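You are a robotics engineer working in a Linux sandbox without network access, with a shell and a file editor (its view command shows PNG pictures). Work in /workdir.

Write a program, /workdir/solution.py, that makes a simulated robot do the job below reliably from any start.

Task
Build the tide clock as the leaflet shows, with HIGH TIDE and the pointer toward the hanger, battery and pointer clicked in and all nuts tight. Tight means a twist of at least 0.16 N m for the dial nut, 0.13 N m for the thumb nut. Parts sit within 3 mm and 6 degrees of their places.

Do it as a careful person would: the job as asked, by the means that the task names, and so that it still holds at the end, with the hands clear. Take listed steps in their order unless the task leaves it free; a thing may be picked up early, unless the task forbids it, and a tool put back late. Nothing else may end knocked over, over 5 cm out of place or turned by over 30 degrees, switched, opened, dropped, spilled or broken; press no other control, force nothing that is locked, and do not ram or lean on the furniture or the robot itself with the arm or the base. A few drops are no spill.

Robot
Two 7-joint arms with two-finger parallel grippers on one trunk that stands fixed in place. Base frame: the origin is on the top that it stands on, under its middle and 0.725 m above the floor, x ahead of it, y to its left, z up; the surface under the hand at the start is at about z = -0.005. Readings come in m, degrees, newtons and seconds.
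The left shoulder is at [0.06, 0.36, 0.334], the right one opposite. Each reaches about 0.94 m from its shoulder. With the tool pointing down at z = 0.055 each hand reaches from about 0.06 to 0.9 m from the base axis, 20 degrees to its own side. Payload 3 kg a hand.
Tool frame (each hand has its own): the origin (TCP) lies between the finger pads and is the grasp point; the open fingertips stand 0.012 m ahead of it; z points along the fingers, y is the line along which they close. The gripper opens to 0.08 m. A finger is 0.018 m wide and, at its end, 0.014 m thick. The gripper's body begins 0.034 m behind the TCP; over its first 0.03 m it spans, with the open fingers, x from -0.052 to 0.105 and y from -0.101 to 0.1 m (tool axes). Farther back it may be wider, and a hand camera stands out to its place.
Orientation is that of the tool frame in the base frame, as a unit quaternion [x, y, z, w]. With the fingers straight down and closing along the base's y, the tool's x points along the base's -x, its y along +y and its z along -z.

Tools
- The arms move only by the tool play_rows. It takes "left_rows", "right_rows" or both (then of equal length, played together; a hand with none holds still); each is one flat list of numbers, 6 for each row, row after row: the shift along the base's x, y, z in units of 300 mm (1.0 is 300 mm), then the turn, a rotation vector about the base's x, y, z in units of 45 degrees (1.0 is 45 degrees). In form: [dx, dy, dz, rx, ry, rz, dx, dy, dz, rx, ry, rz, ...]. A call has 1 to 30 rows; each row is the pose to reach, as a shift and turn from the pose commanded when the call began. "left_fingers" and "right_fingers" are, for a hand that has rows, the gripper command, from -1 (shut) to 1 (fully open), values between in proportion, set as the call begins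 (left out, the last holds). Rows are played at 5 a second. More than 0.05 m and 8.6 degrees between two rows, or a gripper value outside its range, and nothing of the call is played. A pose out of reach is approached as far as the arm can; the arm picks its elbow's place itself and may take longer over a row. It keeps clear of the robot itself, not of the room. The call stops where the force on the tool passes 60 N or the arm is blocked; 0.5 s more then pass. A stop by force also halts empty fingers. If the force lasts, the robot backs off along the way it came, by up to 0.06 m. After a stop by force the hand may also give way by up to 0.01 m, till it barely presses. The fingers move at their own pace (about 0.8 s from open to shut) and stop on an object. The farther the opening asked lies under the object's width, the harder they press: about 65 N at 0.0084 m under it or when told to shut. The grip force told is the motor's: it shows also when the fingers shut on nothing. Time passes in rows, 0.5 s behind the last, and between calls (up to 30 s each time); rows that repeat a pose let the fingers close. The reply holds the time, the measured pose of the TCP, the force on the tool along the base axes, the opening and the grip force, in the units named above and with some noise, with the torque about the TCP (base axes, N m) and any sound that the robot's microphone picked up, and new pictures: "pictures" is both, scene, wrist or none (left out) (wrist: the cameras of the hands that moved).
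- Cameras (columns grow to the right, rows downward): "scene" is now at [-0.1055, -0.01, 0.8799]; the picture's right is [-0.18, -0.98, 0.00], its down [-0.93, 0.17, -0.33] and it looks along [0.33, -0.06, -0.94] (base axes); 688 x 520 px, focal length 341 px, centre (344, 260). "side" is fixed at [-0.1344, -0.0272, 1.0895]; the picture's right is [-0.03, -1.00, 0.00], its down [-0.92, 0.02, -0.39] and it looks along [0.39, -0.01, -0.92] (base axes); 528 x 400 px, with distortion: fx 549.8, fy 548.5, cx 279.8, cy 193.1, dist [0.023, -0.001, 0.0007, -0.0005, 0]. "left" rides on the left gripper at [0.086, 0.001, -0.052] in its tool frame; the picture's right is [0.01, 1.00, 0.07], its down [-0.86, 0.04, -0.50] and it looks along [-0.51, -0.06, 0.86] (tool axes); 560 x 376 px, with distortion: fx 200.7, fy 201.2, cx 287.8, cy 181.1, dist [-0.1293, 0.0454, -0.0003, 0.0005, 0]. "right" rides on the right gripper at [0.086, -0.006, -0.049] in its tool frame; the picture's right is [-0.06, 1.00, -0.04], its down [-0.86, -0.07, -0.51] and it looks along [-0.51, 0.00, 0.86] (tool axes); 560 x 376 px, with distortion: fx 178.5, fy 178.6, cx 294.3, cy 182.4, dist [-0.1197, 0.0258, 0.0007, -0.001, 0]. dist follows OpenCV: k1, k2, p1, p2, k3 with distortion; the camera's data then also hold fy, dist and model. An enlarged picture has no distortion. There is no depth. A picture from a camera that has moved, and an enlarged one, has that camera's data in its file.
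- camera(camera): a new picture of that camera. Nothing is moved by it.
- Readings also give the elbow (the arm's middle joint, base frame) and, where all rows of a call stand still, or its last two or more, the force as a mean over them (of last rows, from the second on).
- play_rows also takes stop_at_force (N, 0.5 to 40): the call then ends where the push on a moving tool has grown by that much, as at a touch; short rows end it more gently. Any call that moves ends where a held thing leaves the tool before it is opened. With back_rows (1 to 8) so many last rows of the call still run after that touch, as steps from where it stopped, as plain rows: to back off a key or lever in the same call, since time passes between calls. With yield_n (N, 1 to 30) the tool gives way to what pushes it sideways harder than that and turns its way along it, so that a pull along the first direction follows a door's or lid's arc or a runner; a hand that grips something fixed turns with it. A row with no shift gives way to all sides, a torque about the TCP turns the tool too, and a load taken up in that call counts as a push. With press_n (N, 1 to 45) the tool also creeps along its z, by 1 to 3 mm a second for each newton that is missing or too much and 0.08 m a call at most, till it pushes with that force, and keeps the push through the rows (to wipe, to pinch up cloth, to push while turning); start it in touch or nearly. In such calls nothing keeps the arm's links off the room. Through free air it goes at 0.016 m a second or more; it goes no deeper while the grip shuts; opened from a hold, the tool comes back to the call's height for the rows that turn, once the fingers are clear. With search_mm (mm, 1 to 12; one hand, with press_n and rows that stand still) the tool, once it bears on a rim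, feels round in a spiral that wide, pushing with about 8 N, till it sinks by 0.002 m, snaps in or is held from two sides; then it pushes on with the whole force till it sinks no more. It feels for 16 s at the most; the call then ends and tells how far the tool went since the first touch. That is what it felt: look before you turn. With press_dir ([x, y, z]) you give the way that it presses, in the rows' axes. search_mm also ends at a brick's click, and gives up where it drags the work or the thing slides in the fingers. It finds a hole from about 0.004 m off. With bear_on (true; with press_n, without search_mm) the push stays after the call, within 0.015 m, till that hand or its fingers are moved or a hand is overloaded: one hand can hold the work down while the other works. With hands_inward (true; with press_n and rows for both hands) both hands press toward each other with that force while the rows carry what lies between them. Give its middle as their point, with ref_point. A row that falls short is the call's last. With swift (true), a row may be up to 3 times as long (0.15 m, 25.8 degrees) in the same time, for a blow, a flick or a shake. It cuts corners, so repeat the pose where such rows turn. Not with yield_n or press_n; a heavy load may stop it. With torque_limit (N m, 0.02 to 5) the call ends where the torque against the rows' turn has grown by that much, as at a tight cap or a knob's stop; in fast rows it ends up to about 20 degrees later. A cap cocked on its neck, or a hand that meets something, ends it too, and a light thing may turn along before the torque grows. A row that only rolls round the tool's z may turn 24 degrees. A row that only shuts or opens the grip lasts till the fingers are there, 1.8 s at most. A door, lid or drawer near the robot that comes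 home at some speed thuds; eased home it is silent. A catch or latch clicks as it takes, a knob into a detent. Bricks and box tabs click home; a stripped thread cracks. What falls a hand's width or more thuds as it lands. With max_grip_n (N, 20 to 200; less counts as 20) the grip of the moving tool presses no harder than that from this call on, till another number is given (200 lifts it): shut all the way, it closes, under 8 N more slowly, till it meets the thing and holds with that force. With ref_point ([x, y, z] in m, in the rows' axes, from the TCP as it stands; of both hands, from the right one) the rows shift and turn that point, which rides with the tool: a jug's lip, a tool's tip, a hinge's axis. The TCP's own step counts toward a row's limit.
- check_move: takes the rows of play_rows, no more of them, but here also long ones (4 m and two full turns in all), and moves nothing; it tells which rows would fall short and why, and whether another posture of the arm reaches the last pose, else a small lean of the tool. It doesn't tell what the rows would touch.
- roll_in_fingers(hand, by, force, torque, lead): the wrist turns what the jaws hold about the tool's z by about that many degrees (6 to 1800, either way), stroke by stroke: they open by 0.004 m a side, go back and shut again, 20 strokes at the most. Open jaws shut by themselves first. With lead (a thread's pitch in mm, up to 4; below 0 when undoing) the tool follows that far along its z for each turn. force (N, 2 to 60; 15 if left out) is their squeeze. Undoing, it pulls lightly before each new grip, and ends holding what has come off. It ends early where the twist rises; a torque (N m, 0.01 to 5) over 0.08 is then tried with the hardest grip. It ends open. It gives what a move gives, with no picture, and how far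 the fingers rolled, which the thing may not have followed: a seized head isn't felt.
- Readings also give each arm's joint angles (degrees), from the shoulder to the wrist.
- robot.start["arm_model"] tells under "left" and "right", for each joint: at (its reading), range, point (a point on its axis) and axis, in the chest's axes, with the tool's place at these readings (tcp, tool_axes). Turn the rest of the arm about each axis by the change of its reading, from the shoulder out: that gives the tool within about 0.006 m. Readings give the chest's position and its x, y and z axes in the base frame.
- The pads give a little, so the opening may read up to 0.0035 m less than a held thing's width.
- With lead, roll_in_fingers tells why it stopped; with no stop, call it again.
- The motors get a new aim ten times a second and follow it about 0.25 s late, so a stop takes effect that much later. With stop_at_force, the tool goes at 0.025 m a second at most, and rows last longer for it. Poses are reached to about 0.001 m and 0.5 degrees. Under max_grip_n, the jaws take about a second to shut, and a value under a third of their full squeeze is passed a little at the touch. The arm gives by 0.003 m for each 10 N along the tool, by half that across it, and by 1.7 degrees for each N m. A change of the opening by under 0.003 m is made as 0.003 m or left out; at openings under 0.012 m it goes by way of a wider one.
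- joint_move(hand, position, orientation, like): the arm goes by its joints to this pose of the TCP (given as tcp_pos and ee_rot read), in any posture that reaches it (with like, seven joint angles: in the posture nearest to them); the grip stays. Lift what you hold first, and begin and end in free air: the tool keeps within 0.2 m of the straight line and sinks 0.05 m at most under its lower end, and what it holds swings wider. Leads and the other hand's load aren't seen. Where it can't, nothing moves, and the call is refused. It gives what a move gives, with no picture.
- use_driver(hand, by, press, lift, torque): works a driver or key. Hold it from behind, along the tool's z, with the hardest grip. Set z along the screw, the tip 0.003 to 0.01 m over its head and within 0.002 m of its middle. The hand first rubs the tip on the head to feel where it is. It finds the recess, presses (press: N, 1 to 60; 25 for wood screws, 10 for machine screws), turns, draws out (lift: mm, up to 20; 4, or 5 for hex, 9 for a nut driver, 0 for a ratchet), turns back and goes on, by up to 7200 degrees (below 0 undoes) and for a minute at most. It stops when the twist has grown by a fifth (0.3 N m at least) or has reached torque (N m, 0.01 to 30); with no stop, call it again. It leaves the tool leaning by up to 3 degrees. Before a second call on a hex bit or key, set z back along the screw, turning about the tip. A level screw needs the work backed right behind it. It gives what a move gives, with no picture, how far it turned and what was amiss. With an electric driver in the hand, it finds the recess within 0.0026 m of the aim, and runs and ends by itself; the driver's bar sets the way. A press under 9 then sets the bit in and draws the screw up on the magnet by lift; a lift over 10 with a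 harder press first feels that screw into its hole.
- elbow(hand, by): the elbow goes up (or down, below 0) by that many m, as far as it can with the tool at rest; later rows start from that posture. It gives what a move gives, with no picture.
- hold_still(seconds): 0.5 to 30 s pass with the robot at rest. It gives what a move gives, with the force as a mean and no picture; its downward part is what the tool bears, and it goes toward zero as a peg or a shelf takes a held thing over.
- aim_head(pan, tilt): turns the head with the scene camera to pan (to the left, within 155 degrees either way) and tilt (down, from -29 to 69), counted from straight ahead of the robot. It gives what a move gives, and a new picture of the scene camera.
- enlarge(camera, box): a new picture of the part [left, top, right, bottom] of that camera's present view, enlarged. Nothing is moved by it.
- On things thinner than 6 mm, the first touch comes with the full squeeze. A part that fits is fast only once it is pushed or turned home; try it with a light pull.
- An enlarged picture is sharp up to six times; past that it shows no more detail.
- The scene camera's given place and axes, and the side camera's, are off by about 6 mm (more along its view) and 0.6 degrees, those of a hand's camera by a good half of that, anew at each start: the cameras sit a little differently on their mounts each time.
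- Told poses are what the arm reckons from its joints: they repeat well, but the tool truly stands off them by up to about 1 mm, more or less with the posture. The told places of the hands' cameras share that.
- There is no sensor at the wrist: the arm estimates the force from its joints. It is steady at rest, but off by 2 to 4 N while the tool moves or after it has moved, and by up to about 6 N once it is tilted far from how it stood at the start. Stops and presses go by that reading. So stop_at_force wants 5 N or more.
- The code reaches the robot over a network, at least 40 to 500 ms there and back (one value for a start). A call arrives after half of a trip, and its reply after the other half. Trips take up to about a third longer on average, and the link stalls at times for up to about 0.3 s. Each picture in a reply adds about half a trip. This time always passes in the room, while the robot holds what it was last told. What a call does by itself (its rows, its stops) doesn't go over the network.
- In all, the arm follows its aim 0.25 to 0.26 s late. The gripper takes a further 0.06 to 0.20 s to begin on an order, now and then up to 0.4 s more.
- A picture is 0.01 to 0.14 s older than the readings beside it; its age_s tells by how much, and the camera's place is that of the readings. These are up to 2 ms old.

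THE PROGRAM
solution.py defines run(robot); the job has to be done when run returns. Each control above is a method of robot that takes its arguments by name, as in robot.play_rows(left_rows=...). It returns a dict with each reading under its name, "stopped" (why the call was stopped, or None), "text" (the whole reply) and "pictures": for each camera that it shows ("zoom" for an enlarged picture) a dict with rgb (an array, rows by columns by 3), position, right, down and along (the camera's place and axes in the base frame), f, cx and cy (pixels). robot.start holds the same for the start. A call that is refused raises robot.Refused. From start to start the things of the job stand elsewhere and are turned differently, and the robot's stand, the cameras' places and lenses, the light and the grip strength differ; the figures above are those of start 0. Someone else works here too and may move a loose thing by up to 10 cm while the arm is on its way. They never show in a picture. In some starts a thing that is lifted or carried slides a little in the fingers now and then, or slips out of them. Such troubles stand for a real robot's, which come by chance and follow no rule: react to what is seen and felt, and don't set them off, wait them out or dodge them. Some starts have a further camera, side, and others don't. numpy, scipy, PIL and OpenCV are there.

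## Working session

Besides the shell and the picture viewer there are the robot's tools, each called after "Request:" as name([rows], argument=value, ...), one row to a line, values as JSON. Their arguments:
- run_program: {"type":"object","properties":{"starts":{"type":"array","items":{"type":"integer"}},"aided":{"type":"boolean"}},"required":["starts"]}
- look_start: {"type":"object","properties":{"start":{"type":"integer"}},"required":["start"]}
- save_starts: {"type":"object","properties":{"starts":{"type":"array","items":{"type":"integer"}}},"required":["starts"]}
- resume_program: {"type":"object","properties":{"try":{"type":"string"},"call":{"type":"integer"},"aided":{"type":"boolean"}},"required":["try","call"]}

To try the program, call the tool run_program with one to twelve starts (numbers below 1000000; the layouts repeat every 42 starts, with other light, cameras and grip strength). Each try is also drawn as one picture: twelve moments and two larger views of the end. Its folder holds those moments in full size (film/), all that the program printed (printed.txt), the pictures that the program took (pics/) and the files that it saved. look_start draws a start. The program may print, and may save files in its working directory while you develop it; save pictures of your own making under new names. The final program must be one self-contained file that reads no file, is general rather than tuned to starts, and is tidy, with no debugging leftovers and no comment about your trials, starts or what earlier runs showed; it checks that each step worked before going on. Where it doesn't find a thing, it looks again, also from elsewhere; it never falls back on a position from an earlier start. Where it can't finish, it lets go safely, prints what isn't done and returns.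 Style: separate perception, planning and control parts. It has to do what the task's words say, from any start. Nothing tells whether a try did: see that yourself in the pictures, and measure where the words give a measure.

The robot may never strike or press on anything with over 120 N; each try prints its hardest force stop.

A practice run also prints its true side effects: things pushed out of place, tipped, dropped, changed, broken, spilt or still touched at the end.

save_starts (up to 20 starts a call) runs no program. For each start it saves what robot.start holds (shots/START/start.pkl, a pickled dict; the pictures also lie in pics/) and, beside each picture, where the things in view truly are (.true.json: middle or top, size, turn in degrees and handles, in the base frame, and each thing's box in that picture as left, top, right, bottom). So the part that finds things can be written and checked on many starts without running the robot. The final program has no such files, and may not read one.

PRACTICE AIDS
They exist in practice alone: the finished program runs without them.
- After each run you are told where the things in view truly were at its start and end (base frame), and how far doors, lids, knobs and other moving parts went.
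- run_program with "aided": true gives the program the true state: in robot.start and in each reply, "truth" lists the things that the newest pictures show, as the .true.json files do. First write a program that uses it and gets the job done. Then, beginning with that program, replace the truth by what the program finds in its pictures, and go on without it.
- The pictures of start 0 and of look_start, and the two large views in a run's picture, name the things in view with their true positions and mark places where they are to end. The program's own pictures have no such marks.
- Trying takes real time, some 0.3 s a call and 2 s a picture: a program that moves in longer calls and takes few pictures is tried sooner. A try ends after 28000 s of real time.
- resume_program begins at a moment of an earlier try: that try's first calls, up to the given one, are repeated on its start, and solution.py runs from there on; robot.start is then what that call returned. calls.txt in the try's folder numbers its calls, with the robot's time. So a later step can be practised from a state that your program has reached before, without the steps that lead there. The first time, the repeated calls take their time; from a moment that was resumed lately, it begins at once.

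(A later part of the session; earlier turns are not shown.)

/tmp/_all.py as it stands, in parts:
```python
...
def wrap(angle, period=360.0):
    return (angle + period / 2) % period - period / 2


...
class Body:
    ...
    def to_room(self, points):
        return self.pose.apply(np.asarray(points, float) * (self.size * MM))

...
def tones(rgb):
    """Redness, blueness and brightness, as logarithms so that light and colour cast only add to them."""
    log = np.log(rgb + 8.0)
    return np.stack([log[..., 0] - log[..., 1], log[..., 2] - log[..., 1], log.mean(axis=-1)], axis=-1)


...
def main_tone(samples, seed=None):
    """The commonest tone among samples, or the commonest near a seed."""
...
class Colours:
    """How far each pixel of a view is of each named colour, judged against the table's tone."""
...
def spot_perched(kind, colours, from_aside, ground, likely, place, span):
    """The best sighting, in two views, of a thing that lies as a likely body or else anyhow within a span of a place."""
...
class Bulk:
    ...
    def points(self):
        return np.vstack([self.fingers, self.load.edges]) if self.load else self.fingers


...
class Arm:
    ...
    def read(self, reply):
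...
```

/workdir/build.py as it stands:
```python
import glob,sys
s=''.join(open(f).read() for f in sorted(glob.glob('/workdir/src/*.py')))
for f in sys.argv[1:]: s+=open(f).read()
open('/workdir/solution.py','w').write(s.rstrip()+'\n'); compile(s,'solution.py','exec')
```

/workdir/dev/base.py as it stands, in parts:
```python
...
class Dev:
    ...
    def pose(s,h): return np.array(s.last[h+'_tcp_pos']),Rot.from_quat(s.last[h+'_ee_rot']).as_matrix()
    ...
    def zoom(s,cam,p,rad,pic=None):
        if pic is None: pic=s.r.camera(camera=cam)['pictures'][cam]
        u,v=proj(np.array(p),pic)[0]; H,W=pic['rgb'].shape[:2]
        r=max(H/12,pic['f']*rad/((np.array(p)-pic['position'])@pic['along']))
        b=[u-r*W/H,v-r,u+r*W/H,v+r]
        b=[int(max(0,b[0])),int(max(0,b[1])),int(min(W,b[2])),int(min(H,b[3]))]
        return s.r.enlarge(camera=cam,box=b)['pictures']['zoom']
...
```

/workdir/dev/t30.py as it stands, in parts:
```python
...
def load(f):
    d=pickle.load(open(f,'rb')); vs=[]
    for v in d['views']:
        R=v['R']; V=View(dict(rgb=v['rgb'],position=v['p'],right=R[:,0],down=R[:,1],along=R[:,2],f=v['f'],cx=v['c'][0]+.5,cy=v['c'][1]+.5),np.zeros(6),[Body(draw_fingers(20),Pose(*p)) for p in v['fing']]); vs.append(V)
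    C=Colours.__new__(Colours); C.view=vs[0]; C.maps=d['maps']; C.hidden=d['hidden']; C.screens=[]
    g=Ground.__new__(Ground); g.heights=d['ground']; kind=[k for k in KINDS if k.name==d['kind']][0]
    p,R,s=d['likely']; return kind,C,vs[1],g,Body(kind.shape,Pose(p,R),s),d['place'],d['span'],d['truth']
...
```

```bash
cd /workdir/dev; cat t37.py; echo ------; cat t30.py; echo -----; cat x_drop.py | head -60; grep -l "search_tops dial\b" ../runs/*/log.txt; grep -h "search_tops" ../runs/*/log.txt | awk '{print $5,$6}' | sed 's/real.*//' | sort | uniq -c
```

```text
from t30 import *
fs=sorted(glob.glob('/workdir/runs/04[67]*/perch_*.pkl'))[int(sys.argv[1])::2]
for f in fs:
    kind,C,v2,g,likely,place,span,tr=load(f)
    t=spot_perched(kind,C,v2,g,likely,place,span); b=t.body
    lk=C.match(b.shape.paints[:1], b.pose.p[None], 0, b.size)[0]
    c=b.to_room((b.shape.points.min(0)+b.shape.points.max(0))/2)
    e=min([np.linalg.norm(x['centre']-c) for x in tr] or [9])*1e3
    print(kind.name.replace(' ','_'),'T' if e<6 else 'F','%.2f/%.2f%s'%(t.score,lk,'*' if t.lie is not kind else ''),flush=True)
------
import sys,glob,pickle,time; sys.path.insert(0,'/workdir')
exec(''.join(open(f).read() for f in sorted(glob.glob('/workdir/src/*.py'))))
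def load(f):
    d=pickle.load(open(f,'rb')); vs=[]
    for v in d['views']:
        R=v['R']; V=View(dict(rgb=v['rgb'],position=v['p'],right=R[:,0],down=R[:,1],along=R[:,2],f=v['f'],cx=v['c'][0]+.5,cy=v['c'][1]+.5),np.zeros(6),[Body(draw_fingers(20),Pose(*p)) for p in v['fing']]); vs.append(V)
    C=Colours.__new__(Colours); C.view=vs[0]; C.maps=d['maps']; C.hidden=d['hidden']; C.screens=[]
    g=Ground.__new__(Ground); g.heights=d['ground']; kind=[k for k in KINDS if k.name==d['kind']][0]
    p,R,s=d['likely']; return kind,C,vs[1],g,Body(kind.shape,Pose(p,R),s),d['place'],d['span'],d['truth']
def draw(v,b):
    im=v.rgb.copy(); t=Trace(b,v,[])
    if len(t.index):
        for p,q in zip(t.pixels,t.nearest_edges(.0005)[1]): cv2.circle(im,(int(p[0]),int(p[1])),1,(0,255,0) if q>.4 else (255,0,255),-1)
    return cv2.resize(im,(450,302))
if __name__=='__main__':
    ims=[]
    for a in sys.argv[1:]:
        for f in sorted(glob.glob('/workdir/runs/%s/perch_%s.pkl'%tuple(a.split(':')))):
            kind,C,v2,g,likely,place,span,tr=load(f); t0=time.time()
            t=spot_perched(kind,C,v2,g,likely,place,span); b=t.body
            c=b.to_room((b.shape.points.min(0)+b.shape.points.max(0))/2)
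            x=min(tr,key=lambda x:np.linalg.norm(x['centre']-c)) if tr else None
            print(f[14:],kind.name,'span%.0f sc%.2f tilt%.0f'%(span*1e3,t.score,b.pose.tilt),x and ('true%d'%x['tilt'],np.round((c-x['centre'])*1e3).tolist(),round(wrap(b.pose.yaw-x['yaw'],kind.symmetry or 1e-9)),'off%.0f'%(flat_distance(x['centre'],place)*1e3)),'%.0fs'%(time.time()-t0))
            m=cv2.resize((C.maps[kind.shape.paints[0][0]]*255).astype(np.uint8),(450,302))
            ims.append(np.hstack([draw(C.view,b),draw(v2,b),np.dstack([m]*3)]))
    cv2.imwrite('/tmp/m1.png',np.vstack(ims[:4])[...,::-1])
-----
TRIES_PER_STEP=4
def _main(robot):
    B=Builder(robot); room=B.room; rng=np.random.default_rng(int(abs(robot.start['left_tcp_pos'][0])*1e4))
    if not B.attempt(B.begin): return
    def tilts(name): return [(t['tilt'],[round(v*1e3) for v in t['centre']]) for t in TR[max(TR)] if name in t['name']]
    def get(seat):
        for _ in range(4):
            B.move,view=B.choose(B.lookout.find(seat.kind),seat); arm=B.arms[B.move.hand]
            t0=tilts(seat.kind.name); L('TRUE',seat.kind.name,t0)
            B.take(arm,B.move.thing,view)
            if B.move.into_clock: arm.look(); return print('got',seat.kind.name,tilts(seat.kind.name))
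            B.set_down(arm,[B.move.goal]); print('moved',B.move.grip.righting,t0)
        raise Setback('not taken')
    _find=Lookout.find; last=[None]
    def find(s,kind):
        t=_find(s,kind)
        return min((t for t in room.loose if t.kind is kind),key=lambda t:flat_distance(t.body.pose.p,last[0])) if last[0] is not None else t
    Lookout.find=find
    def seated(s,seat): return Body(seat.kind.shape,Pose.upright(s.clock.body.to_room(seat.place),s.clock.body.pose.yaw),s.size)
    Room.seated=seated
    for seat in (SEATS[4],SEATS[3]):
        last[0]=None
        for k in range(3):
            first=[k>0]
            def step():
                if first[0]: first[0]=False; raise Setback('dropped')
                get(seat)
            if not B.attempt(step): print('FAILED',seat.name); B.free_hands(); break
            B.tried.clear(); arm=B.arms[B.move.hand]
            if k==2: B.attempt(B.free_hands); break
            for goal in resting_places(room,arm.hand,arm.load,B.move.grip):
                pose=tool_pose(goal,replace(B.move.grip,pitch=(rng.uniform(35,55),rng.uniform(10,35))[k])).raised((0.06,0.08)[k])
                if seat.kind is POINTER:
                    tip=arm.load.body.pose.R[0,1]; pose=tool_pose(goal,replace(B.move.grip,pitch=(-70 if tip>0 else 80)-5*k*tip)).raised(0.10+.02*k)
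                if effort(room,arm.hand,[pose,pose.raised(.05)],Bulk(.04),roomy=.03)<1:
                    try:
                        if arm.travel(pose): break
                    except Setback: break
            last[0]=goal.pose.p; arm.set_fingers(0.04); arm.load=None
def run(robot):
    import sys; sys.path.insert(0,'/workdir/dev')
    import hooks
    hooks.go(globals(),robot,_main)
```

```bash
cd /workdir/dev; cat > t59.py <<'E'
import sys,glob
s=open('t30.py').read().split("if __name__")[0].replace('/workdir/src',sys.argv[1])
exec(s)
for f in sorted(glob.glob('/workdir/runs/*/perch_*.pkl')):
    if pickle.load(open(f,'rb'))['kind']!='dial': continue
    kind,C,v2,g,likely,place,span,tr=load(f)
    tone=main_tone(tones(C.view.smooth)[C.maps['table']>0.9])
    D=Colours(C.view,tone,[]); D.hidden=C.hidden
    t=spot_perched(kind,D,v2,g,likely,place,span); b=t.body
    c=b.to_room((b.shape.points.min(0)+b.shape.points.max(0))/2)
    e=min([np.linalg.norm(x['centre']-c) for x in tr] or [9])*1e3
    print(f[14:].replace('/perch_',':')[:-4],'T' if e<6 else 'F','%.2f'%t.score,'yaw%4d'%wrap(b.pose.yaw-tr[0]['yaw']) if tr else '',flush=True)
E
export OMP_NUM_THREADS=1 OPENBLAS_NUM_THREADS=1; python t59.py /workdir/dev/src_final_a > /tmp/a.txt & python t59.py /workdir/src > /tmp/b.txt; wait; paste /tmp/a.txt <(cut -d' ' -f2- /tmp/b.txt)
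```

```text
Traceback (most recent call last):
Traceback (most recent call last):
  File "/workdir/dev/t59.py", line 6, in <module>
    kind,C,v2,g,likely,place,span,tr=load(f)
                                     ~~~~^^^
  File "<string>", line 6, in load
  File "<string>", line 687, in __init__
  File "/workdir/dev/t59.py", line 6, in <module>
    kind,C,v2,g,likely,place,span,tr=load(f)
                                     ~~~~^^^
  File "<string>", line 691, in correct
  File "<string>", line 6, in load
  File "<string>", line 688, in __init__
  File "<string>", line 692, in correct
AttributeError: 'list' object has no attribute 'p'
AttributeError: 'list' object has no attribute 'p'
```

```bash
cd /workdir/dev; grep -n "^class View" -A28 ../src/d_fit.py | cut -c1-150; sed -i 's/np.zeros(6),\[Body(draw_fingers/np.zeros(8),ORIGIN,[Body(draw_fingers/' t30.py
export OMP_NUM_THREADS=1 OPENBLAS_NUM_THREADS=1; python t59.py /workdir/dev/src_final_a > /tmp/a.txt & python t59.py /workdir/src > /tmp/b.txt; wait; paste /tmp/a.txt <(cut -d' ' -f2- /tmp/b.txt)
```

```text
16:class View:
17-    """An undistorted picture with its camera.
18-
19-    The camera rides on a carrier, and stands off its told place by an error; screens are bodies that ride before its lens.
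20-    """
21-
22-    def __init__(self, picture, error=NO_ERROR, carrier=ORIGIN, screens=()):
23-        self.carrier, self.screens = carrier, screens
24-        self.rgb = np.ascontiguousarray(picture["rgb"])
25-        self.told = camera_pose(picture)
26-        self.focal = float(picture["f"])
27-        self.centre = vec(picture["cx"], picture["cy"]) - 0.5
28-        self.smooth = cv2.GaussianBlur(self.rgb.astype(np.float32), (0, 0), 0.8)
29-        self.correct(error)
30-
31-    def correct(self, error):
32-        mounted = self.told @ Pose(error[:3], turn(error[3:6]))
33-        self.pose = Pose(self.carrier.p, turn((*error[6:], 0))) @ mounted.shifted(-self.carrier.p)
34-
35-    def project(self, points):
36-        local = self.pose.local(points)
37-        return local[..., :2] / np.maximum(local[..., 2:], 1e-3) * self.focal + self.centre
38-
39-    def pixels_per_metre(self, points):
40-        return self.focal / np.maximum(self.pose.local(points)[..., 2], 1e-3)
41-
42-    def shows(self, pixels, border=2):
43-        rows, columns = self.rgb.shape[:2]
44-        return ((pixels[..., 0] >= border) & (pixels[..., 0] < columns - 1 - border)
046_start44:157 T 0.81 yaw   0	T 0.81 yaw   0
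046_start44:163 F 0.21 yaw -32	F 0.19 yaw-123
046_start44:321 T 0.87 yaw   0	T 0.87 yaw   0
046_start44:333 T 0.81 yaw   0	T 0.81 yaw   0
046_start44:344 F 0.00 yaw  -3	F 0.00 yaw  -3
046_start44:357 F 0.20 yaw-124	F 0.20 yaw-124
046_start44:494 T 0.89 yaw   0	T 0.89 yaw   0
046_start44:506 T 0.81 yaw   0	T 0.81 yaw   0
046_start44:517 F 0.00 yaw  -3	F 0.00 yaw  -3
046_start44:530 F 0.20 yaw-123	F 0.20 yaw-124
046_start44:667 T 0.89 yaw   0	T 0.89 yaw   0
046_start44:679 T 0.11 yaw -30	T 0.78 yaw   0
046_start44:690 F 0.00 yaw  -3	F 0.00 yaw  -3
046_start44:703 F 0.21 yaw  42	F 0.20 yaw-124
046_start58:166 T 0.81 yaw   0	T 0.81 yaw   0
046_start58:198 T 0.85 yaw   0	T 0.85 yaw   0
046_start58:241 T 0.83 yaw   0	T 0.83 yaw   0
046_start60:160 T 0.87 yaw   0	T 0.87 yaw   0
046_start60:169 T 0.84 yaw   0	T 0.84 yaw   0
046_start60:208 T 0.79 yaw   0	T 0.79 yaw   0
046_start62:160 T 0.84 yaw   0	T 0.84 yaw   0
046_start62:202 T 0.84 yaw   0	T 0.84 yaw   0
046_start62:233 T 0.85 yaw   0	T 0.85 yaw   0
046_start62:264 T 0.84 yaw   0	T 0.84 yaw   0
046_start62:295 T 0.81 yaw   0	T 0.81 yaw   0
```

```bash
cd /workdir; awk 'length>130' src/*.py; python build.py; python -m py_compile solution.py && cp solution.py dev/final_b.py && cp -r src dev/src_final_b; diff dev/final_a.py solution.py
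```

```text
366a367
>     shape.paint("pale", around(30, 6), around(55, 9)).paint("table", around(74, 6, 16))
369,371c370,372
<     half = lattice((-36, -24, 24, 36), (3, 16, 21), 3)
<     return (shape.paint("pale", around(30, 6), around(55, 9)).paint("table", around(74, 6, 16))
<             .paint("cream", half).paint("sky", half * (1, -1, 1)))
---
>         quarter = lattice((a * 24, a * 36), (3, 16, 21), 3)
>         shape.paint("cream, then sky", quarter, quarter * (1, -1, 1))
>     return shape
983c984
<         pale = thing * rising(light, 0.2, 0.2) * rising(blue, -0.03, 0.1) * rising(-red, -0.36, 0.1)
---
>         pale = thing * rising(light, -0.02, 0.3) * rising(blue, -0.08, 0.1) * rising(-red, -0.38, 0.1)
990d990
<             "cream": pale * rising(red - blue, -0.07, 0.12), "sky": pale * rising(blue - red, 0.07, 0.12),
992a993
>         self.warmth = red - blue
1003a1005,1014
>     def share(self, colour, index):
>         """How far some rows of pixels are of a colour. Cream and sky blue are so alike that each is judged against the other."""
>         if colour.startswith("not "):
>             return 1 - self.share(colour.removeprefix("not "), index)
>         if colour == "cream, then sky":
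>             pale, warmth = self.share("pale", index), self.warmth.ravel()[index]
>             warmth = warmth - np.average(warmth, axis=1, weights=pale + 0.001)[:, None]
>             return pale * rising(warmth * np.repeat((1, -1), index.shape[1] // 2), 0.025, 0.08)
>         return self.maps[colour].ravel()[index]
> 
1012,1013c1023
<             share, clear = self.maps[colour.removeprefix("not ")].ravel()[index], self.hidden.ravel()[index] == 0
<             share = 1 - share if colour.startswith("not ") else share
---
>             share, clear = self.share(colour, index), self.hidden.ravel()[index] == 0
```

Request:
run_program(starts=[165,166,167,168,169,170,171,172,173,174,175,176])

```text
start 165: the program ran to its end; ended at 1074 s after 1011 calls; force stops 0; side effects: none; picture: runs/059_start165/film.png
truly, at the start (base frame, m): wooden clock case middle [0.27, -0.049, 0.03], turned -56.0 degrees; clock movement middle [0.105, 0.18, 0.021], turned -24.0 degrees; tide dial middle [0.364, 0.21, 0.003], turned 174.0 degrees; porthole ring middle [0.407, -0.268, 0.006], turned 83.0 degrees; clock battery middle [0.132, -0.255, 0.003], turned 16.0 degrees; dial nut middle [0.299, 0.102, 0.001], turned -71.0 degrees; clock pointer middle [0.197, 0.146, 0.003], turned 7.0 degrees; thumb nut middle [0.216, -0.307, 0.003], turned 10.0 degrees; thumb nut middle [0.29, -0.203, 0.003], turned -169.0 degrees; leaflet middle [0.596, -0.015, 0.14], turned -84.0 degrees
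truly, at the end (base frame, m): wooden clock case middle [0.32, -0.06, 0.03], turned -143.0 degrees; clock movement middle [0.305, -0.039, 0.027], turned -143.0 degrees; tide dial middle [0.307, -0.043, 0.036], turned -142.0 degrees; porthole ring middle [0.307, -0.043, 0.041], turned 37.0 degrees; clock battery middle [0.295, -0.025, 0.022], turned -143.0 degrees; dial nut middle [0.308, -0.042, 0.038], turned -40.0 degrees; clock pointer middle [0.318, -0.056, 0.05], turned -143.0 degrees; thumb nut middle [0.364, 0.0, 0.057], turned -141.0 degrees; thumb nut middle [0.251, -0.086, 0.057], turned -115.0 degrees
Setback: the right hand was stopped on its way up: stopped in row 5 (right hand): the held thing left the tool; the commanded pose is now the measured one
The tide clock is built.

start 166: the program ran to its end; ended at 1297 s after 863 calls; force stops 0; side effects: none; picture: runs/059_start166/film.png
truly, at the start (base frame, m): wooden clock case middle [0.379, 0.035, 0.024], turned -92.0 degrees; clock movement middle [0.387, 0.281, 0.016], turned 75.0 degrees; tide dial middle [0.522, 0.293, -0.002], turned -11.0 degrees; porthole ring middle [0.339, -0.352, 0.001], turned 89.0 degrees; clock battery middle [0.302, 0.264, -0.001], turned -68.0 degrees; dial nut middle [0.151, -0.147, -0.004], turned -152.0 degrees; clock pointer middle [-0.001, -0.111, -0.002], turned 95.0 degrees; thumb nut middle [0.271, -0.081, -0.002], turned 3.0 degrees; thumb nut middle [0.338, -0.094, -0.002], turned -36.0 degrees; leaflet middle [0.621, -0.028, 0.135], turned -101.0 degrees
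truly, at the end (base frame, m): wooden clock case middle [0.378, 0.038, 0.024], turned 151.0 degrees; clock movement middle [0.391, 0.059, 0.022], turned 151.0 degrees; tide dial middle [0.389, 0.056, 0.03], turned 152.0 degrees; porthole ring middle [0.388, 0.057, 0.035], turned -29.0 degrees; clock battery middle [0.399, 0.074, 0.017], turned 151.0 degrees; dial nut middle [0.389, 0.056, 0.032], turned -3.0 degrees; clock pointer middle [0.381, 0.041, 0.044], turned 151.0 degrees; thumb nut middle [0.448, 0.024, 0.051], turned -113.0 degrees; thumb nut middle [0.329, 0.089, 0.05], turned 13.0 degrees
The tide clock is built.

start 167: the program ran to its end; ended at 1242 s after 950 calls; force stops 0; side effects: none; picture: runs/059_start167/film.png
truly, at the start (base frame, m): wooden clock case middle [0.379, 0.066, 0.027], turned -107.0 degrees; clock movement middle [0.141, 0.062, 0.019], turned -23.0 degrees; tide dial middle [0.384, 0.259, 0.001], turned 10.0 degrees; porthole ring middle [0.396, -0.164, 0.004], turned 125.0 degrees; clock battery middle [0.274, 0.25, 0.002], turned -84.0 degrees; dial nut middle [0.12, -0.01, -0.001], turned -107.0 degrees; clock pointer middle [0.245, -0.245, 0.001], turned 13.0 degrees; thumb nut middle [0.239, -0.164, 0.001], turned -180.0 degrees; thumb nut middle [0.167, -0.083, 0.001], turned 68.0 degrees; leaflet middle [0.606, 0.055, 0.129], turned -88.0 degrees
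truly, at the end (base frame, m): wooden clock case middle [0.378, 0.062, 0.027], turned 148.0 degrees; clock movement middle [0.392, 0.083, 0.025], turned 148.0 degrees; tide dial middle [0.389, 0.079, 0.033], turned 148.0 degrees; porthole ring middle [0.39, 0.08, 0.038], turned 148.0 degrees; clock battery middle [0.401, 0.097, 0.02], turned 148.0 degrees; dial nut middle [0.39, 0.079, 0.035], turned 11.0 degrees; clock pointer middle [0.381, 0.065, 0.047], turned 149.0 degrees; thumb nut middle [0.332, 0.116, 0.054], turned 26.0 degrees; thumb nut middle [0.447, 0.043, 0.054], turned -30.0 degrees
Setback: the right hand was stopped on its way up: stopped in row 5 (right hand): the held thing left the tool; the commanded pose is now the measured one
Setback: the left hand was stopped on its way up: stopped in row 4 (left hand): the held thing left the tool; the commanded pose is now the measured one
The tide clock is built.

start 168: the program ran to its end; ended at 1146 s after 953 calls; force stops 0; side effects: none; picture: runs/059_start168/film.png
truly, at the start (base frame, m): wooden clock case middle [0.24, -0.028, 0.025], turned -89.0 degrees; clock movement middle [0.082, 0.231, 0.017], turned 103.0 degrees; tide dial middle [0.289, -0.373, 0.0], turned 96.0 degrees; porthole ring middle [0.401, 0.292, 0.004], turned -169.0 degrees; clock battery middle [0.226, 0.281, 0.007], turned -98.0 degrees; clock pointer middle [0.158, -0.185, 0.001], turned -151.0 degrees; thumb nut middle [0.123, 0.004, 0.001], turned 36.0 degrees; thumb nut middle [0.066, -0.208, 0.001], turned 153.0 degrees; leaflet middle [0.529, -0.029, 0.128], turned -103.0 degrees
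truly, at the end (base frame, m): wooden clock case middle [0.252, -0.05, 0.025], turned 143.0 degrees; clock movement middle [0.266, -0.032, 0.023], turned 143.0 degrees; tide dial middle [0.263, -0.035, 0.031], turned 143.0 degrees; porthole ring middle [0.264, -0.034, 0.035], turned -37.0 degrees; clock battery middle [0.276, -0.019, 0.018], turned 143.0 degrees; clock pointer middle [0.255, -0.047, 0.043], turned 144.0 degrees; thumb nut middle [0.213, 0.004, 0.05], turned -72.0 degrees; thumb nut middle [0.315, -0.073, 0.05], turned 72.0 degrees
The tide clock is built.

start 169: the program ran to its end; ended at 1388 s after 939 calls; force stops 0; side effects: none; picture: runs/059_start169/film.png
truly, at the start (base frame, m): wooden clock case middle [0.336, -0.109, 0.025], turned -65.0 degrees; clock movement middle [0.11, -0.049, 0.016], turned -39.0 degrees; tide dial middle [0.473, -0.287, -0.003], turned 37.0 degrees; porthole ring middle [0.262, 0.061, 0.0], turned 138.0 degrees; clock battery middle [0.256, -0.462, -0.003], turned 102.0 degrees; dial nut middle [0.163, -0.251, -0.005], turned 60.0 degrees; clock pointer middle [0.09, 0.152, -0.003], turned 39.0 degrees; thumb nut middle [0.139, -0.126, -0.003], turned 118.0 degrees; thumb nut middle [0.191, -0.192, -0.003], turned -118.0 degrees; leaflet middle [0.539, 0.052, 0.131], turned -56.0 degrees
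truly, at the end (base frame, m): wooden clock case middle [0.359, -0.119, 0.025], turned 164.0 degrees; clock movement middle [0.366, -0.094, 0.022], turned 164.0 degrees; tide dial middle [0.364, -0.097, 0.031], turned 165.0 degrees; porthole ring middle [0.365, -0.097, 0.036], turned -16.0 degrees; clock battery middle [0.371, -0.077, 0.017], turned 164.0 degrees; dial nut middle [0.365, -0.098, 0.033], turned -43.0 degrees; clock pointer middle [0.36, -0.115, 0.046], turned 165.0 degrees; thumb nut middle [0.435, -0.117, 0.053], turned -112.0 degrees; thumb nut middle [0.294, -0.078, 0.053], turned -80.0 degrees
The tide clock is built.

start 170: the program ran to its end; ended at 868 s after 795 calls; force stops 0; side effects: none; picture: runs/059_start170/film.png
truly, at the start (base frame, m): wooden clock case middle [0.404, -0.071, 0.024], turned -134.0 degrees; clock movement middle [0.309, 0.097, 0.016], turned -59.0 degrees; tide dial middle [0.352, 0.239, -0.002], turned -94.0 degrees; porthole ring middle [0.431, -0.289, 0.001], turned 33.0 degrees; clock battery middle [0.165, 0.15, -0.001], turned -54.0 degrees; dial nut middle [0.309, -0.362, -0.004], turned -18.0 degrees; clock pointer middle [0.255, -0.187, -0.002], turned -139.0 degrees; thumb nut middle [0.249, 0.019, -0.002], turned -95.0 degrees; thumb nut middle [0.208, -0.102, -0.002], turned -155.0 degrees; leaflet middle [0.643, 0.037, 0.13], turned -82.0 degrees
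truly, at the end (base frame, m): wooden clock case middle [0.408, -0.053, 0.024], turned 131.0 degrees; clock movement middle [0.427, -0.037, 0.022], turned 131.0 degrees; tide dial middle [0.424, -0.04, 0.03], turned 131.0 degrees; porthole ring middle [0.424, -0.039, 0.035], turned -49.0 degrees; clock battery middle [0.44, -0.026, 0.017], turned 130.0 degrees; dial nut middle [0.424, -0.039, 0.032], turned 110.0 degrees; clock pointer middle [0.412, -0.05, 0.043], turned 132.0 degrees; thumb nut middle [0.379, 0.011, 0.05], turned 35.0 degrees; thumb nut middle [0.468, -0.09, 0.05], turned 58.0 degrees
Setback: the battery is no longer under the hand
The tide clock is built.

start 171: the program ran to its end; ended at 1201 s after 1115 calls; force stops 0; side effects: none; picture: runs/059_start171/film.png
truly, at the start (base frame, m): wooden clock case middle [0.39, 0.033, 0.027], turned -7.0 degrees; clock movement middle [0.1, 0.186, 0.018], turned -112.0 degrees; tide dial middle [0.387, 0.295, -0.001], turned -178.0 degrees; porthole ring middle [0.39, -0.204, 0.003], turned 170.0 degrees; clock battery middle [0.264, 0.244, 0.0], turned -90.0 degrees; dial nut middle [0.163, -0.256, -0.002], turned 17.0 degrees; clock pointer middle [0.325, -0.375, 0.0], turned -162.0 degrees; thumb nut middle [0.218, -0.032, 0.0], turned 66.0 degrees; thumb nut middle [0.235, 0.119, 0.0], turned -59.0 degrees; leaflet middle [0.638, 0.003, 0.12], turned -91.0 degrees
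truly, at the end (base frame, m): wooden clock case middle [0.374, 0.023, 0.027], turned -103.0 degrees; clock movement middle [0.349, 0.029, 0.025], turned -104.0 degrees; tide dial middle [0.353, 0.029, 0.034], turned -104.0 degrees; porthole ring middle [0.353, 0.027, 0.038], turned -104.0 degrees; clock battery middle [0.331, 0.033, 0.019], turned -104.0 degrees; dial nut middle [0.353, 0.028, 0.035], turned 39.0 degrees; clock pointer middle [0.37, 0.024, 0.048], turned -103.0 degrees; thumb nut middle [0.369, 0.098, 0.055], turned -176.0 degrees; thumb nut middle [0.336, -0.042, 0.055], turned -52.0 degrees
Setback: the right hand was stopped on its way up: stopped in row 4 (right hand): the held thing left the tool; the commanded pose is now the measured one
Setback: the right hand was stopped on its way up: stopped in row 4 (right hand): the held thing left the tool; the commanded pose is now the measured one
Setback: the ring does not go into its place
The tide clock is built.

start 172: the program ran to its end; ended at 1025 s after 852 calls; force stops 0; side effects: none; picture: runs/059_start172/film.png
truly, at the start (base frame, m): wooden clock case middle [0.398, 0.078, 0.03], turned 89.0 degrees; clock movement middle [0.041, 0.113, 0.02], turned 16.0 degrees; tide dial middle [0.366, 0.313, 0.001], turned -157.0 degrees; porthole ring middle [0.532, -0.287, 0.005], turned 163.0 degrees; clock battery middle [0.236, -0.028, 0.002], turned -4.0 degrees; dial nut middle [0.254, -0.295, -0.001], turned -10.0 degrees; clock pointer middle [0.206, 0.261, 0.001], turned -176.0 degrees; thumb nut middle [0.338, -0.051, 0.001], turned -142.0 degrees; thumb nut middle [0.164, 0.038, 0.001], turned 78.0 degrees; leaflet middle [0.608, 0.207, 0.135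], turned -81.0 degrees
truly, at the end (base frame, m): wooden clock case middle [0.381, 0.115, 0.03], turned 13.0 degrees; clock movement middle [0.387, 0.089, 0.027], turned 12.0 degrees; tide dial middle [0.386, 0.094, 0.037], turned 13.0 degrees; porthole ring middle [0.386, 0.094, 0.041], turned -167.0 degrees; clock battery middle [0.391, 0.071, 0.022], turned 12.0 degrees; dial nut middle [0.386, 0.094, 0.038], turned -109.0 degrees; clock pointer middle [0.382, 0.111, 0.051], turned 13.0 degrees; thumb nut middle [0.459, 0.11, 0.059], turned 103.0 degrees; thumb nut middle [0.313, 0.077, 0.059], turned 2.0 degrees
Setback: the dial nut is no longer under the hand
The tide clock is built.

start 173: the program ran to its end; ended at 1057 s after 950 calls; force stops 0; side effects: none; picture: runs/059_start173/film.png
truly, at the start (base frame, m): wooden clock case middle [0.21, 0.044, 0.025], turned 71.0 degrees; clock movement middle [0.164, 0.17, 0.016], turned 72.0 degrees; tide dial middle [0.422, 0.26, -0.001], turned 159.0 degrees; porthole ring middle [0.405, -0.212, 0.002], turned 27.0 degrees; clock battery middle [0.462, -0.081, 0.0], turned 141.0 degrees; dial nut middle [0.21, -0.278, -0.003], turned 88.0 degrees; clock pointer middle [0.273, 0.315, 0.005], turned 2.0 degrees; thumb nut middle [0.401, 0.091, -0.001], turned -126.0 degrees; thumb nut middle [0.348, 0.014, -0.001], turned -13.0 degrees; leaflet middle [0.642, -0.022, 0.119], turned -91.0 degrees
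truly, at the end (base frame, m): wooden clock case middle [0.211, 0.06, 0.025], turned 23.0 degrees; clock movement middle [0.22, 0.038, 0.022], turned 23.0 degrees; tide dial middle [0.219, 0.043, 0.03], turned 23.0 degrees; porthole ring middle [0.22, 0.041, 0.035], turned 23.0 degrees; clock battery middle [0.227, 0.023, 0.017], turned 22.0 degrees; dial nut middle [0.219, 0.042, 0.032], turned -93.0 degrees; clock pointer middle [0.213, 0.057, 0.043], turned 22.0 degrees; thumb nut middle [0.158, 0.016, 0.05], turned 98.0 degrees; thumb nut middle [0.28, 0.067, 0.05], turned -179.0 degrees
The tide clock is built.

start 174: the program ran to its end; ended at 1082 s after 972 calls; force stops 0; side effects: none; picture: runs/059_start174/film.png
truly, at the start (base frame, m): wooden clock case middle [0.363, 0.109, 0.025], turned -89.0 degrees; clock movement middle [0.217, 0.443, 0.016], turned -120.0 degrees; tide dial middle [0.462, 0.293, -0.002], turned 159.0 degrees; porthole ring middle [0.365, -0.148, 0.002], turned -168.0 degrees; clock battery middle [0.347, 0.299, -0.001], turned -74.0 degrees; dial nut middle [0.181, -0.193, -0.004], turned -162.0 degrees; clock pointer middle [0.221, -0.002, -0.001], turned 1.0 degrees; thumb nut middle [0.503, -0.013, -0.001], turned -8.0 degrees; thumb nut middle [0.48, 0.031, -0.001], turned 86.0 degrees; leaflet middle [0.667, 0.083, 0.128], turned -100.0 degrees
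truly, at the end (base frame, m): wooden clock case middle [0.387, 0.092, 0.025], turned -110.0 degrees; clock movement middle [0.363, 0.101, 0.022], turned -110.0 degrees; tide dial middle [0.367, 0.1, 0.031], turned -110.0 degrees; porthole ring middle [0.367, 0.099, 0.035], turned -111.0 degrees; clock battery middle [0.347, 0.107, 0.017], turned -111.0 degrees; dial nut middle [0.367, 0.1, 0.032], turned 157.0 degrees; clock pointer middle [0.383, 0.094, 0.045], turned -111.0 degrees; thumb nut middle [0.391, 0.164, 0.052], turned -19.0 degrees; thumb nut middle [0.343, 0.035, 0.051], turned -90.0 degrees
Setback: the left hand did not get through: stopped in row 6 (left hand): the held thing left the tool; the commanded pose is now the measured one
The tide clock is built.

start 175: the program ran to its end; ended at 1020 s after 873 calls; force stops 0; side effects: none; picture: runs/059_start175/film.png
truly, at the start (base frame, m): wooden clock case middle [0.227, 0.098, 0.028], turned -17.0 degrees; clock movement middle [0.382, 0.119, 0.018], turned -26.0 degrees; tide dial middle [0.516, 0.277, -0.001], turned 101.0 degrees; porthole ring middle [0.413, -0.146, 0.002], turned -169.0 degrees; clock battery middle [0.361, 0.282, 0.0], turned -94.0 degrees; dial nut middle [0.424, 0.023, -0.003], turned 74.0 degrees; clock pointer middle [0.186, -0.186, -0.001], turned -29.0 degrees; thumb nut middle [0.379, -0.26, -0.001], turned -92.0 degrees; thumb nut middle [0.495, -0.002, -0.001], turned 161.0 degrees; leaflet middle [0.676, -0.004, 0.123], turned -100.0 degrees
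truly, at the end (base frame, m): wooden clock case middle [0.24, 0.099, 0.028], turned -149.0 degrees; clock movement middle [0.226, 0.121, 0.025], turned -149.0 degrees; tide dial middle [0.228, 0.118, 0.034], turned -146.0 degrees; porthole ring middle [0.228, 0.117, 0.039], turned 31.0 degrees; clock battery middle [0.216, 0.137, 0.02], turned -149.0 degrees; dial nut middle [0.228, 0.117, 0.036], turned -69.0 degrees; clock pointer middle [0.237, 0.102, 0.049], turned -149.0 degrees; thumb nut middle [0.291, 0.156, 0.056], turned -118.0 degrees; thumb nut middle [0.164, 0.08, 0.056], turned 1.0 degrees
The tide clock is built.

start 176: the program ran to its end; ended at 942 s after 910 calls; force stops 0; side effects: none; picture: runs/059_start176/film.png
truly, at the start (base frame, m): wooden clock case middle [0.369, 0.14, 0.029], turned -71.0 degrees; clock movement middle [0.169, 0.088, 0.02], turned -173.0 degrees; tide dial middle [0.435, 0.384, 0.003], turned 108.0 degrees; porthole ring middle [0.436, -0.09, 0.007], turned -66.0 degrees; clock battery middle [0.432, -0.288, 0.004], turned 118.0 degrees; dial nut middle [0.245, -0.028, 0.002], turned 85.0 degrees; clock pointer middle [0.228, 0.309, 0.01], turned 5.0 degrees; thumb nut middle [0.159, -0.007, 0.004], turned 30.0 degrees; thumb nut middle [0.294, -0.152, 0.004], turned 140.0 degrees; leaflet middle [0.643, 0.127, 0.129], turned -80.0 degrees
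truly, at the end (base frame, m): wooden clock case middle [0.339, 0.157, 0.029], turned -171.0 degrees; clock movement middle [0.336, 0.18, 0.026], turned -172.0 degrees; tide dial middle [0.336, 0.177, 0.035], turned -171.0 degrees; porthole ring middle [0.336, 0.177, 0.039], turned -172.0 degrees; clock battery middle [0.333, 0.196, 0.022], turned -172.0 degrees; dial nut middle [0.336, 0.177, 0.036], turned 64.0 degrees; clock pointer middle [0.339, 0.161, 0.047], turned -171.0 degrees; thumb nut middle [0.401, 0.186, 0.054], turned 60.0 degrees; thumb nut middle [0.272, 0.167, 0.054], turned 81.0 degrees
Setback: the thumb nut is no longer under the hand
The tide clock is built.
```

```bash
cd /workdir; cmp solution.py dev/final_b.py && echo "solution.py == tested build"; grep -nE "open\(|pickle|truth|imwrite|\.save\(|sys\.|os\." solution.py; grep -n "^import\|^from" solution.py
cat > /tmp/chk.py <<'E'
import numpy as np
# case, movement, dial, ring, battery, dial nut, pointer, thumb, thumb : x y z (mm) yaw, as reported by run 059
D={165:[(320,-60,30,-143),(305,-39,27,-143),(307,-43,36,-142),(307,-43,41,37),(295,-25,22,-143),(308,-42,38,0),(318,-56,50,-143),(364,0,57,0),(251,-86,57,0)],
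166:[(378,38,24,151),(391,59,22,151),(389,56,30,152),(388,57,35,-29),(399,74,17,151),(389,56,32,0),(381,41,44,151),(448,24,51,0),(329,89,50,0)],
167:[(378,62,27,148),(392,83,25,148),(389,79,33,148),(390,80,38,148),(401,97,20,148),(390,79,35,0),(381,65,47,149),(332,116,54,0),(447,43,54,0)],
168:[(252,-50,25,143),(266,-32,23,143),(263,-35,31,143),(264,-34,35,-37),(276,-19,18,143),(np.nan,)*4,(255,-47,43,144),(213,4,50,0),(315,-73,50,0)],
169:[(359,-119,25,164),(366,-94,22,164),(364,-97,31,165),(365,-97,36,-16),(371,-77,17,164),(365,-98,33,0),(360,-115,46,165),(435,-117,53,0),(294,-78,53,0)],
170:[(408,-53,24,131),(427,-37,22,131),(424,-40,30,131),(424,-39,35,-49),(440,-26,17,130),(424,-39,32,0),(412,-50,43,132),(379,11,50,0),(468,-90,50,0)],
171:[(374,23,27,-103),(349,29,25,-104),(353,29,34,-104),(353,27,38,-104),(331,33,19,-104),(353,28,35,0),(370,24,48,-103),(369,98,55,0),(336,-42,55,0)],
172:[(381,115,30,13),(387,89,27,12),(386,94,37,13),(386,94,41,-167),(391,71,22,12),(386,94,38,0),(382,111,51,13),(459,110,59,0),(313,77,59,0)],
173:[(211,60,25,23),(220,38,22,23),(219,43,30,23),(220,41,35,23),(227,23,17,22),(219,42,32,0),(213,57,43,22),(158,16,50,0),(280,67,50,0)],
174:[(387,92,25,-110),(363,101,22,-110),(367,100,31,-110),(367,99,35,-111),(347,107,17,-111),(367,100,32,0),(383,94,45,-111),(391,164,52,0),(343,35,51,0)],
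175:[(240,99,28,-149),(226,121,25,-149),(228,118,34,-146),(228,117,39,31),(216,137,20,-149),(228,117,36,0),(237,102,49,-149),(291,156,56,0),(164,80,56,0)],
176:[(339,157,29,-171),(336,180,26,-172),(336,177,35,-171),(336,177,39,-172),(333,196,22,-172),(336,177,36,0),(339,161,47,-171),(401,186,54,0),(272,167,54,0)]}
R=[];Y=[]
for s,v in D.items():
    v=np.array(v,float); a=np.radians(v[0,3]); M=np.array([[np.cos(a),np.sin(a),0],[-np.sin(a),np.cos(a),0],[0,0,1]])
    r=(v[1:,:3]-v[0,:3])@M.T
    r[-2:]=r[-2:][np.argsort(r[-2:,0])]
    R.append(r/(np.linalg.norm(r[-1]-r[-2])/140)); d=v[:,3]-v[0,3]
    Y.append(max(*(abs((d[k]+180)%360-180) for k in (1,2,4,6)),abs((d[3]+90)%180-90)))
R=np.array(R); m=np.nanmedian(R,0); print(m.round(1))
for s,r,y in zip(D,R,Y): print(s,'worst offset %.1f mm, worst turn %.0f deg'%(np.nanmax(np.linalg.norm(r-m,axis=1)),y))
E
python /tmp/chk.py; grep -n "^    Seat(" src/c_models.py | cut -c1-90; grep -n "^STUD_X" src/*.py
python - <<'E'
import glob,os,cv2,numpy as np
fs=sorted(glob.glob('/workdir/runs/059_start168/pics/*zoom.png'),key=lambda f:int(os.path.basename(f).split('_')[0]))
print(len(fs))
pick=[fs[int(k)] for k in np.linspace(len(fs)*0.35,len(fs)-1,24)]
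ims=[]
for f in pick:
    im=cv2.resize(cv2.imread(f),(336,226)); cv2.putText(im,os.path.basename(f)[:-9],(3,16),0,0.6,(0,255,255),1); ims.append(im)
cv2.imwrite('/tmp/m1.png',np.vstack([np.hstack(ims[i:i+4]) for i in range(0,24,4)]))
E
```

```text
solution.py == tested build
6:import itertools
7:import math
8:from collections import Counter
9:from copy import copy
10:from dataclasses import dataclass, field, replace
11:from functools import cached_property, lru_cache
13:import cv2
14:import numpy as np
15:from scipy.spatial.transform import Rotation
[[ -0.4 -25.1  -2.8]
 [ -0.  -21.2   6.2]
 [  0.2 -21.8  10.7]
 [ -0.3 -42.8  -7.6]
 [ -0.1 -21.3   7.7]
 [ -0.4  -4.2  19.8]
 [-70.1 -21.2  27.1]
 [ 69.9 -21.6  26.8]]
165 worst offset 1.1 mm, worst turn 1 deg
166 worst offset 1.4 mm, worst turn 1 deg
167 worst offset 1.2 mm, worst turn 1 deg
168 worst offset 1.0 mm, worst turn 1 deg
169 worst offset 1.3 mm, worst turn 1 deg
170 worst offset 1.1 mm, worst turn 1 deg
171 worst offset 1.2 mm, worst turn 1 deg
172 worst offset 1.6 mm, worst turn 1 deg
173 worst offset 1.8 mm, worst turn 1 deg
174 worst offset 1.0 mm, worst turn 1 deg
175 worst offset 1.6 mm, worst turn 3 deg
176 worst offset 1.0 mm, worst turn 1 deg
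338:    Seat("movement", MOVEMENT, (0, 0, 6), 10.7, 8.7, 6.5),
339:    Seat("battery", BATTERY, (0, -21, 17.4), 27, 25, 22, on_shaft=True),
340:    Seat("dial", DIAL, (0, 0, 33), 54, 38, 33, on_shaft=True, lead=1.5),
341:    Seat("dial nut", DIAL_NUT, (0, 0, 36), 54, 47, 41.5, on_shaft=True),
342:    Seat("pointer", POINTER, (0, 0, 46.2), 54, 51, 47, on_shaft=True),
343:    Seat("ring", RING, (0, 0, 34), 66, 39, 34),
344:    Seat("first thumb nut", THUMB_NUT, (STUD_X, 0, 53), 66, 64.5, 58.5),
345:    Seat("second thumb nut", THUMB_NUT, (-STUD_X, 0, 53), 66, 64.5, 58.5),
src/c_models.py:3:STUD_X = 69.0
252
```

View /tmp/m1.png

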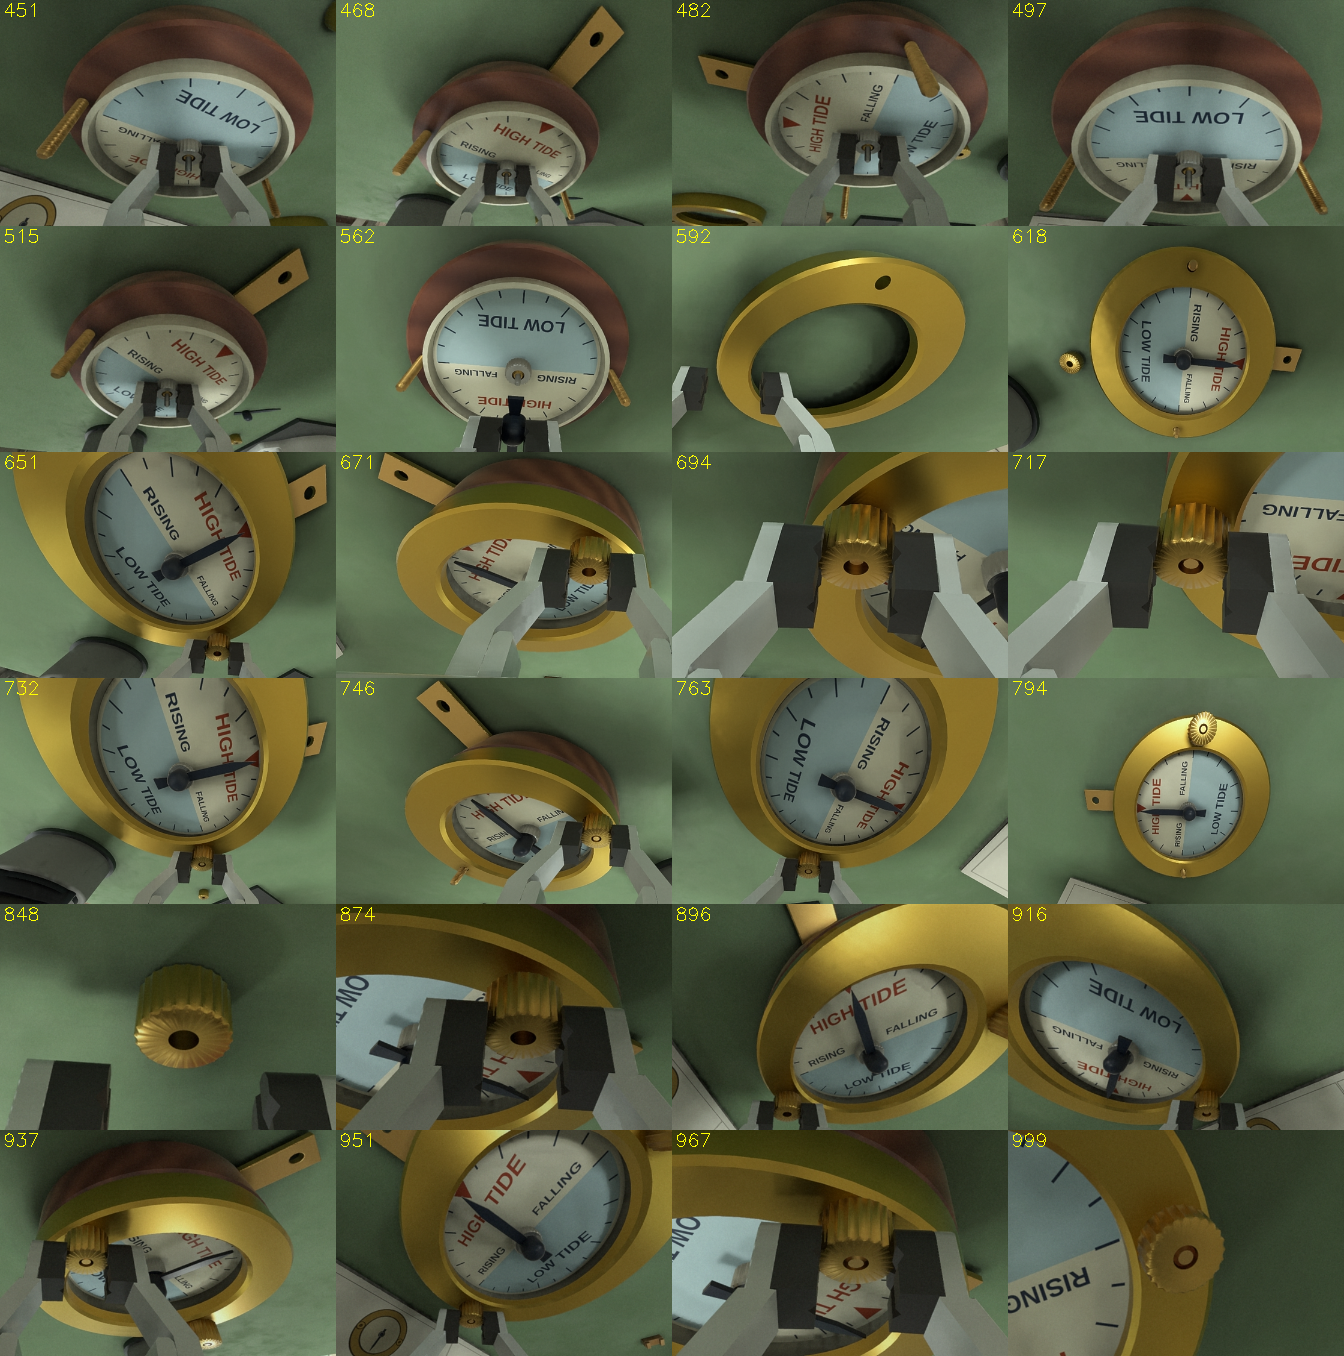

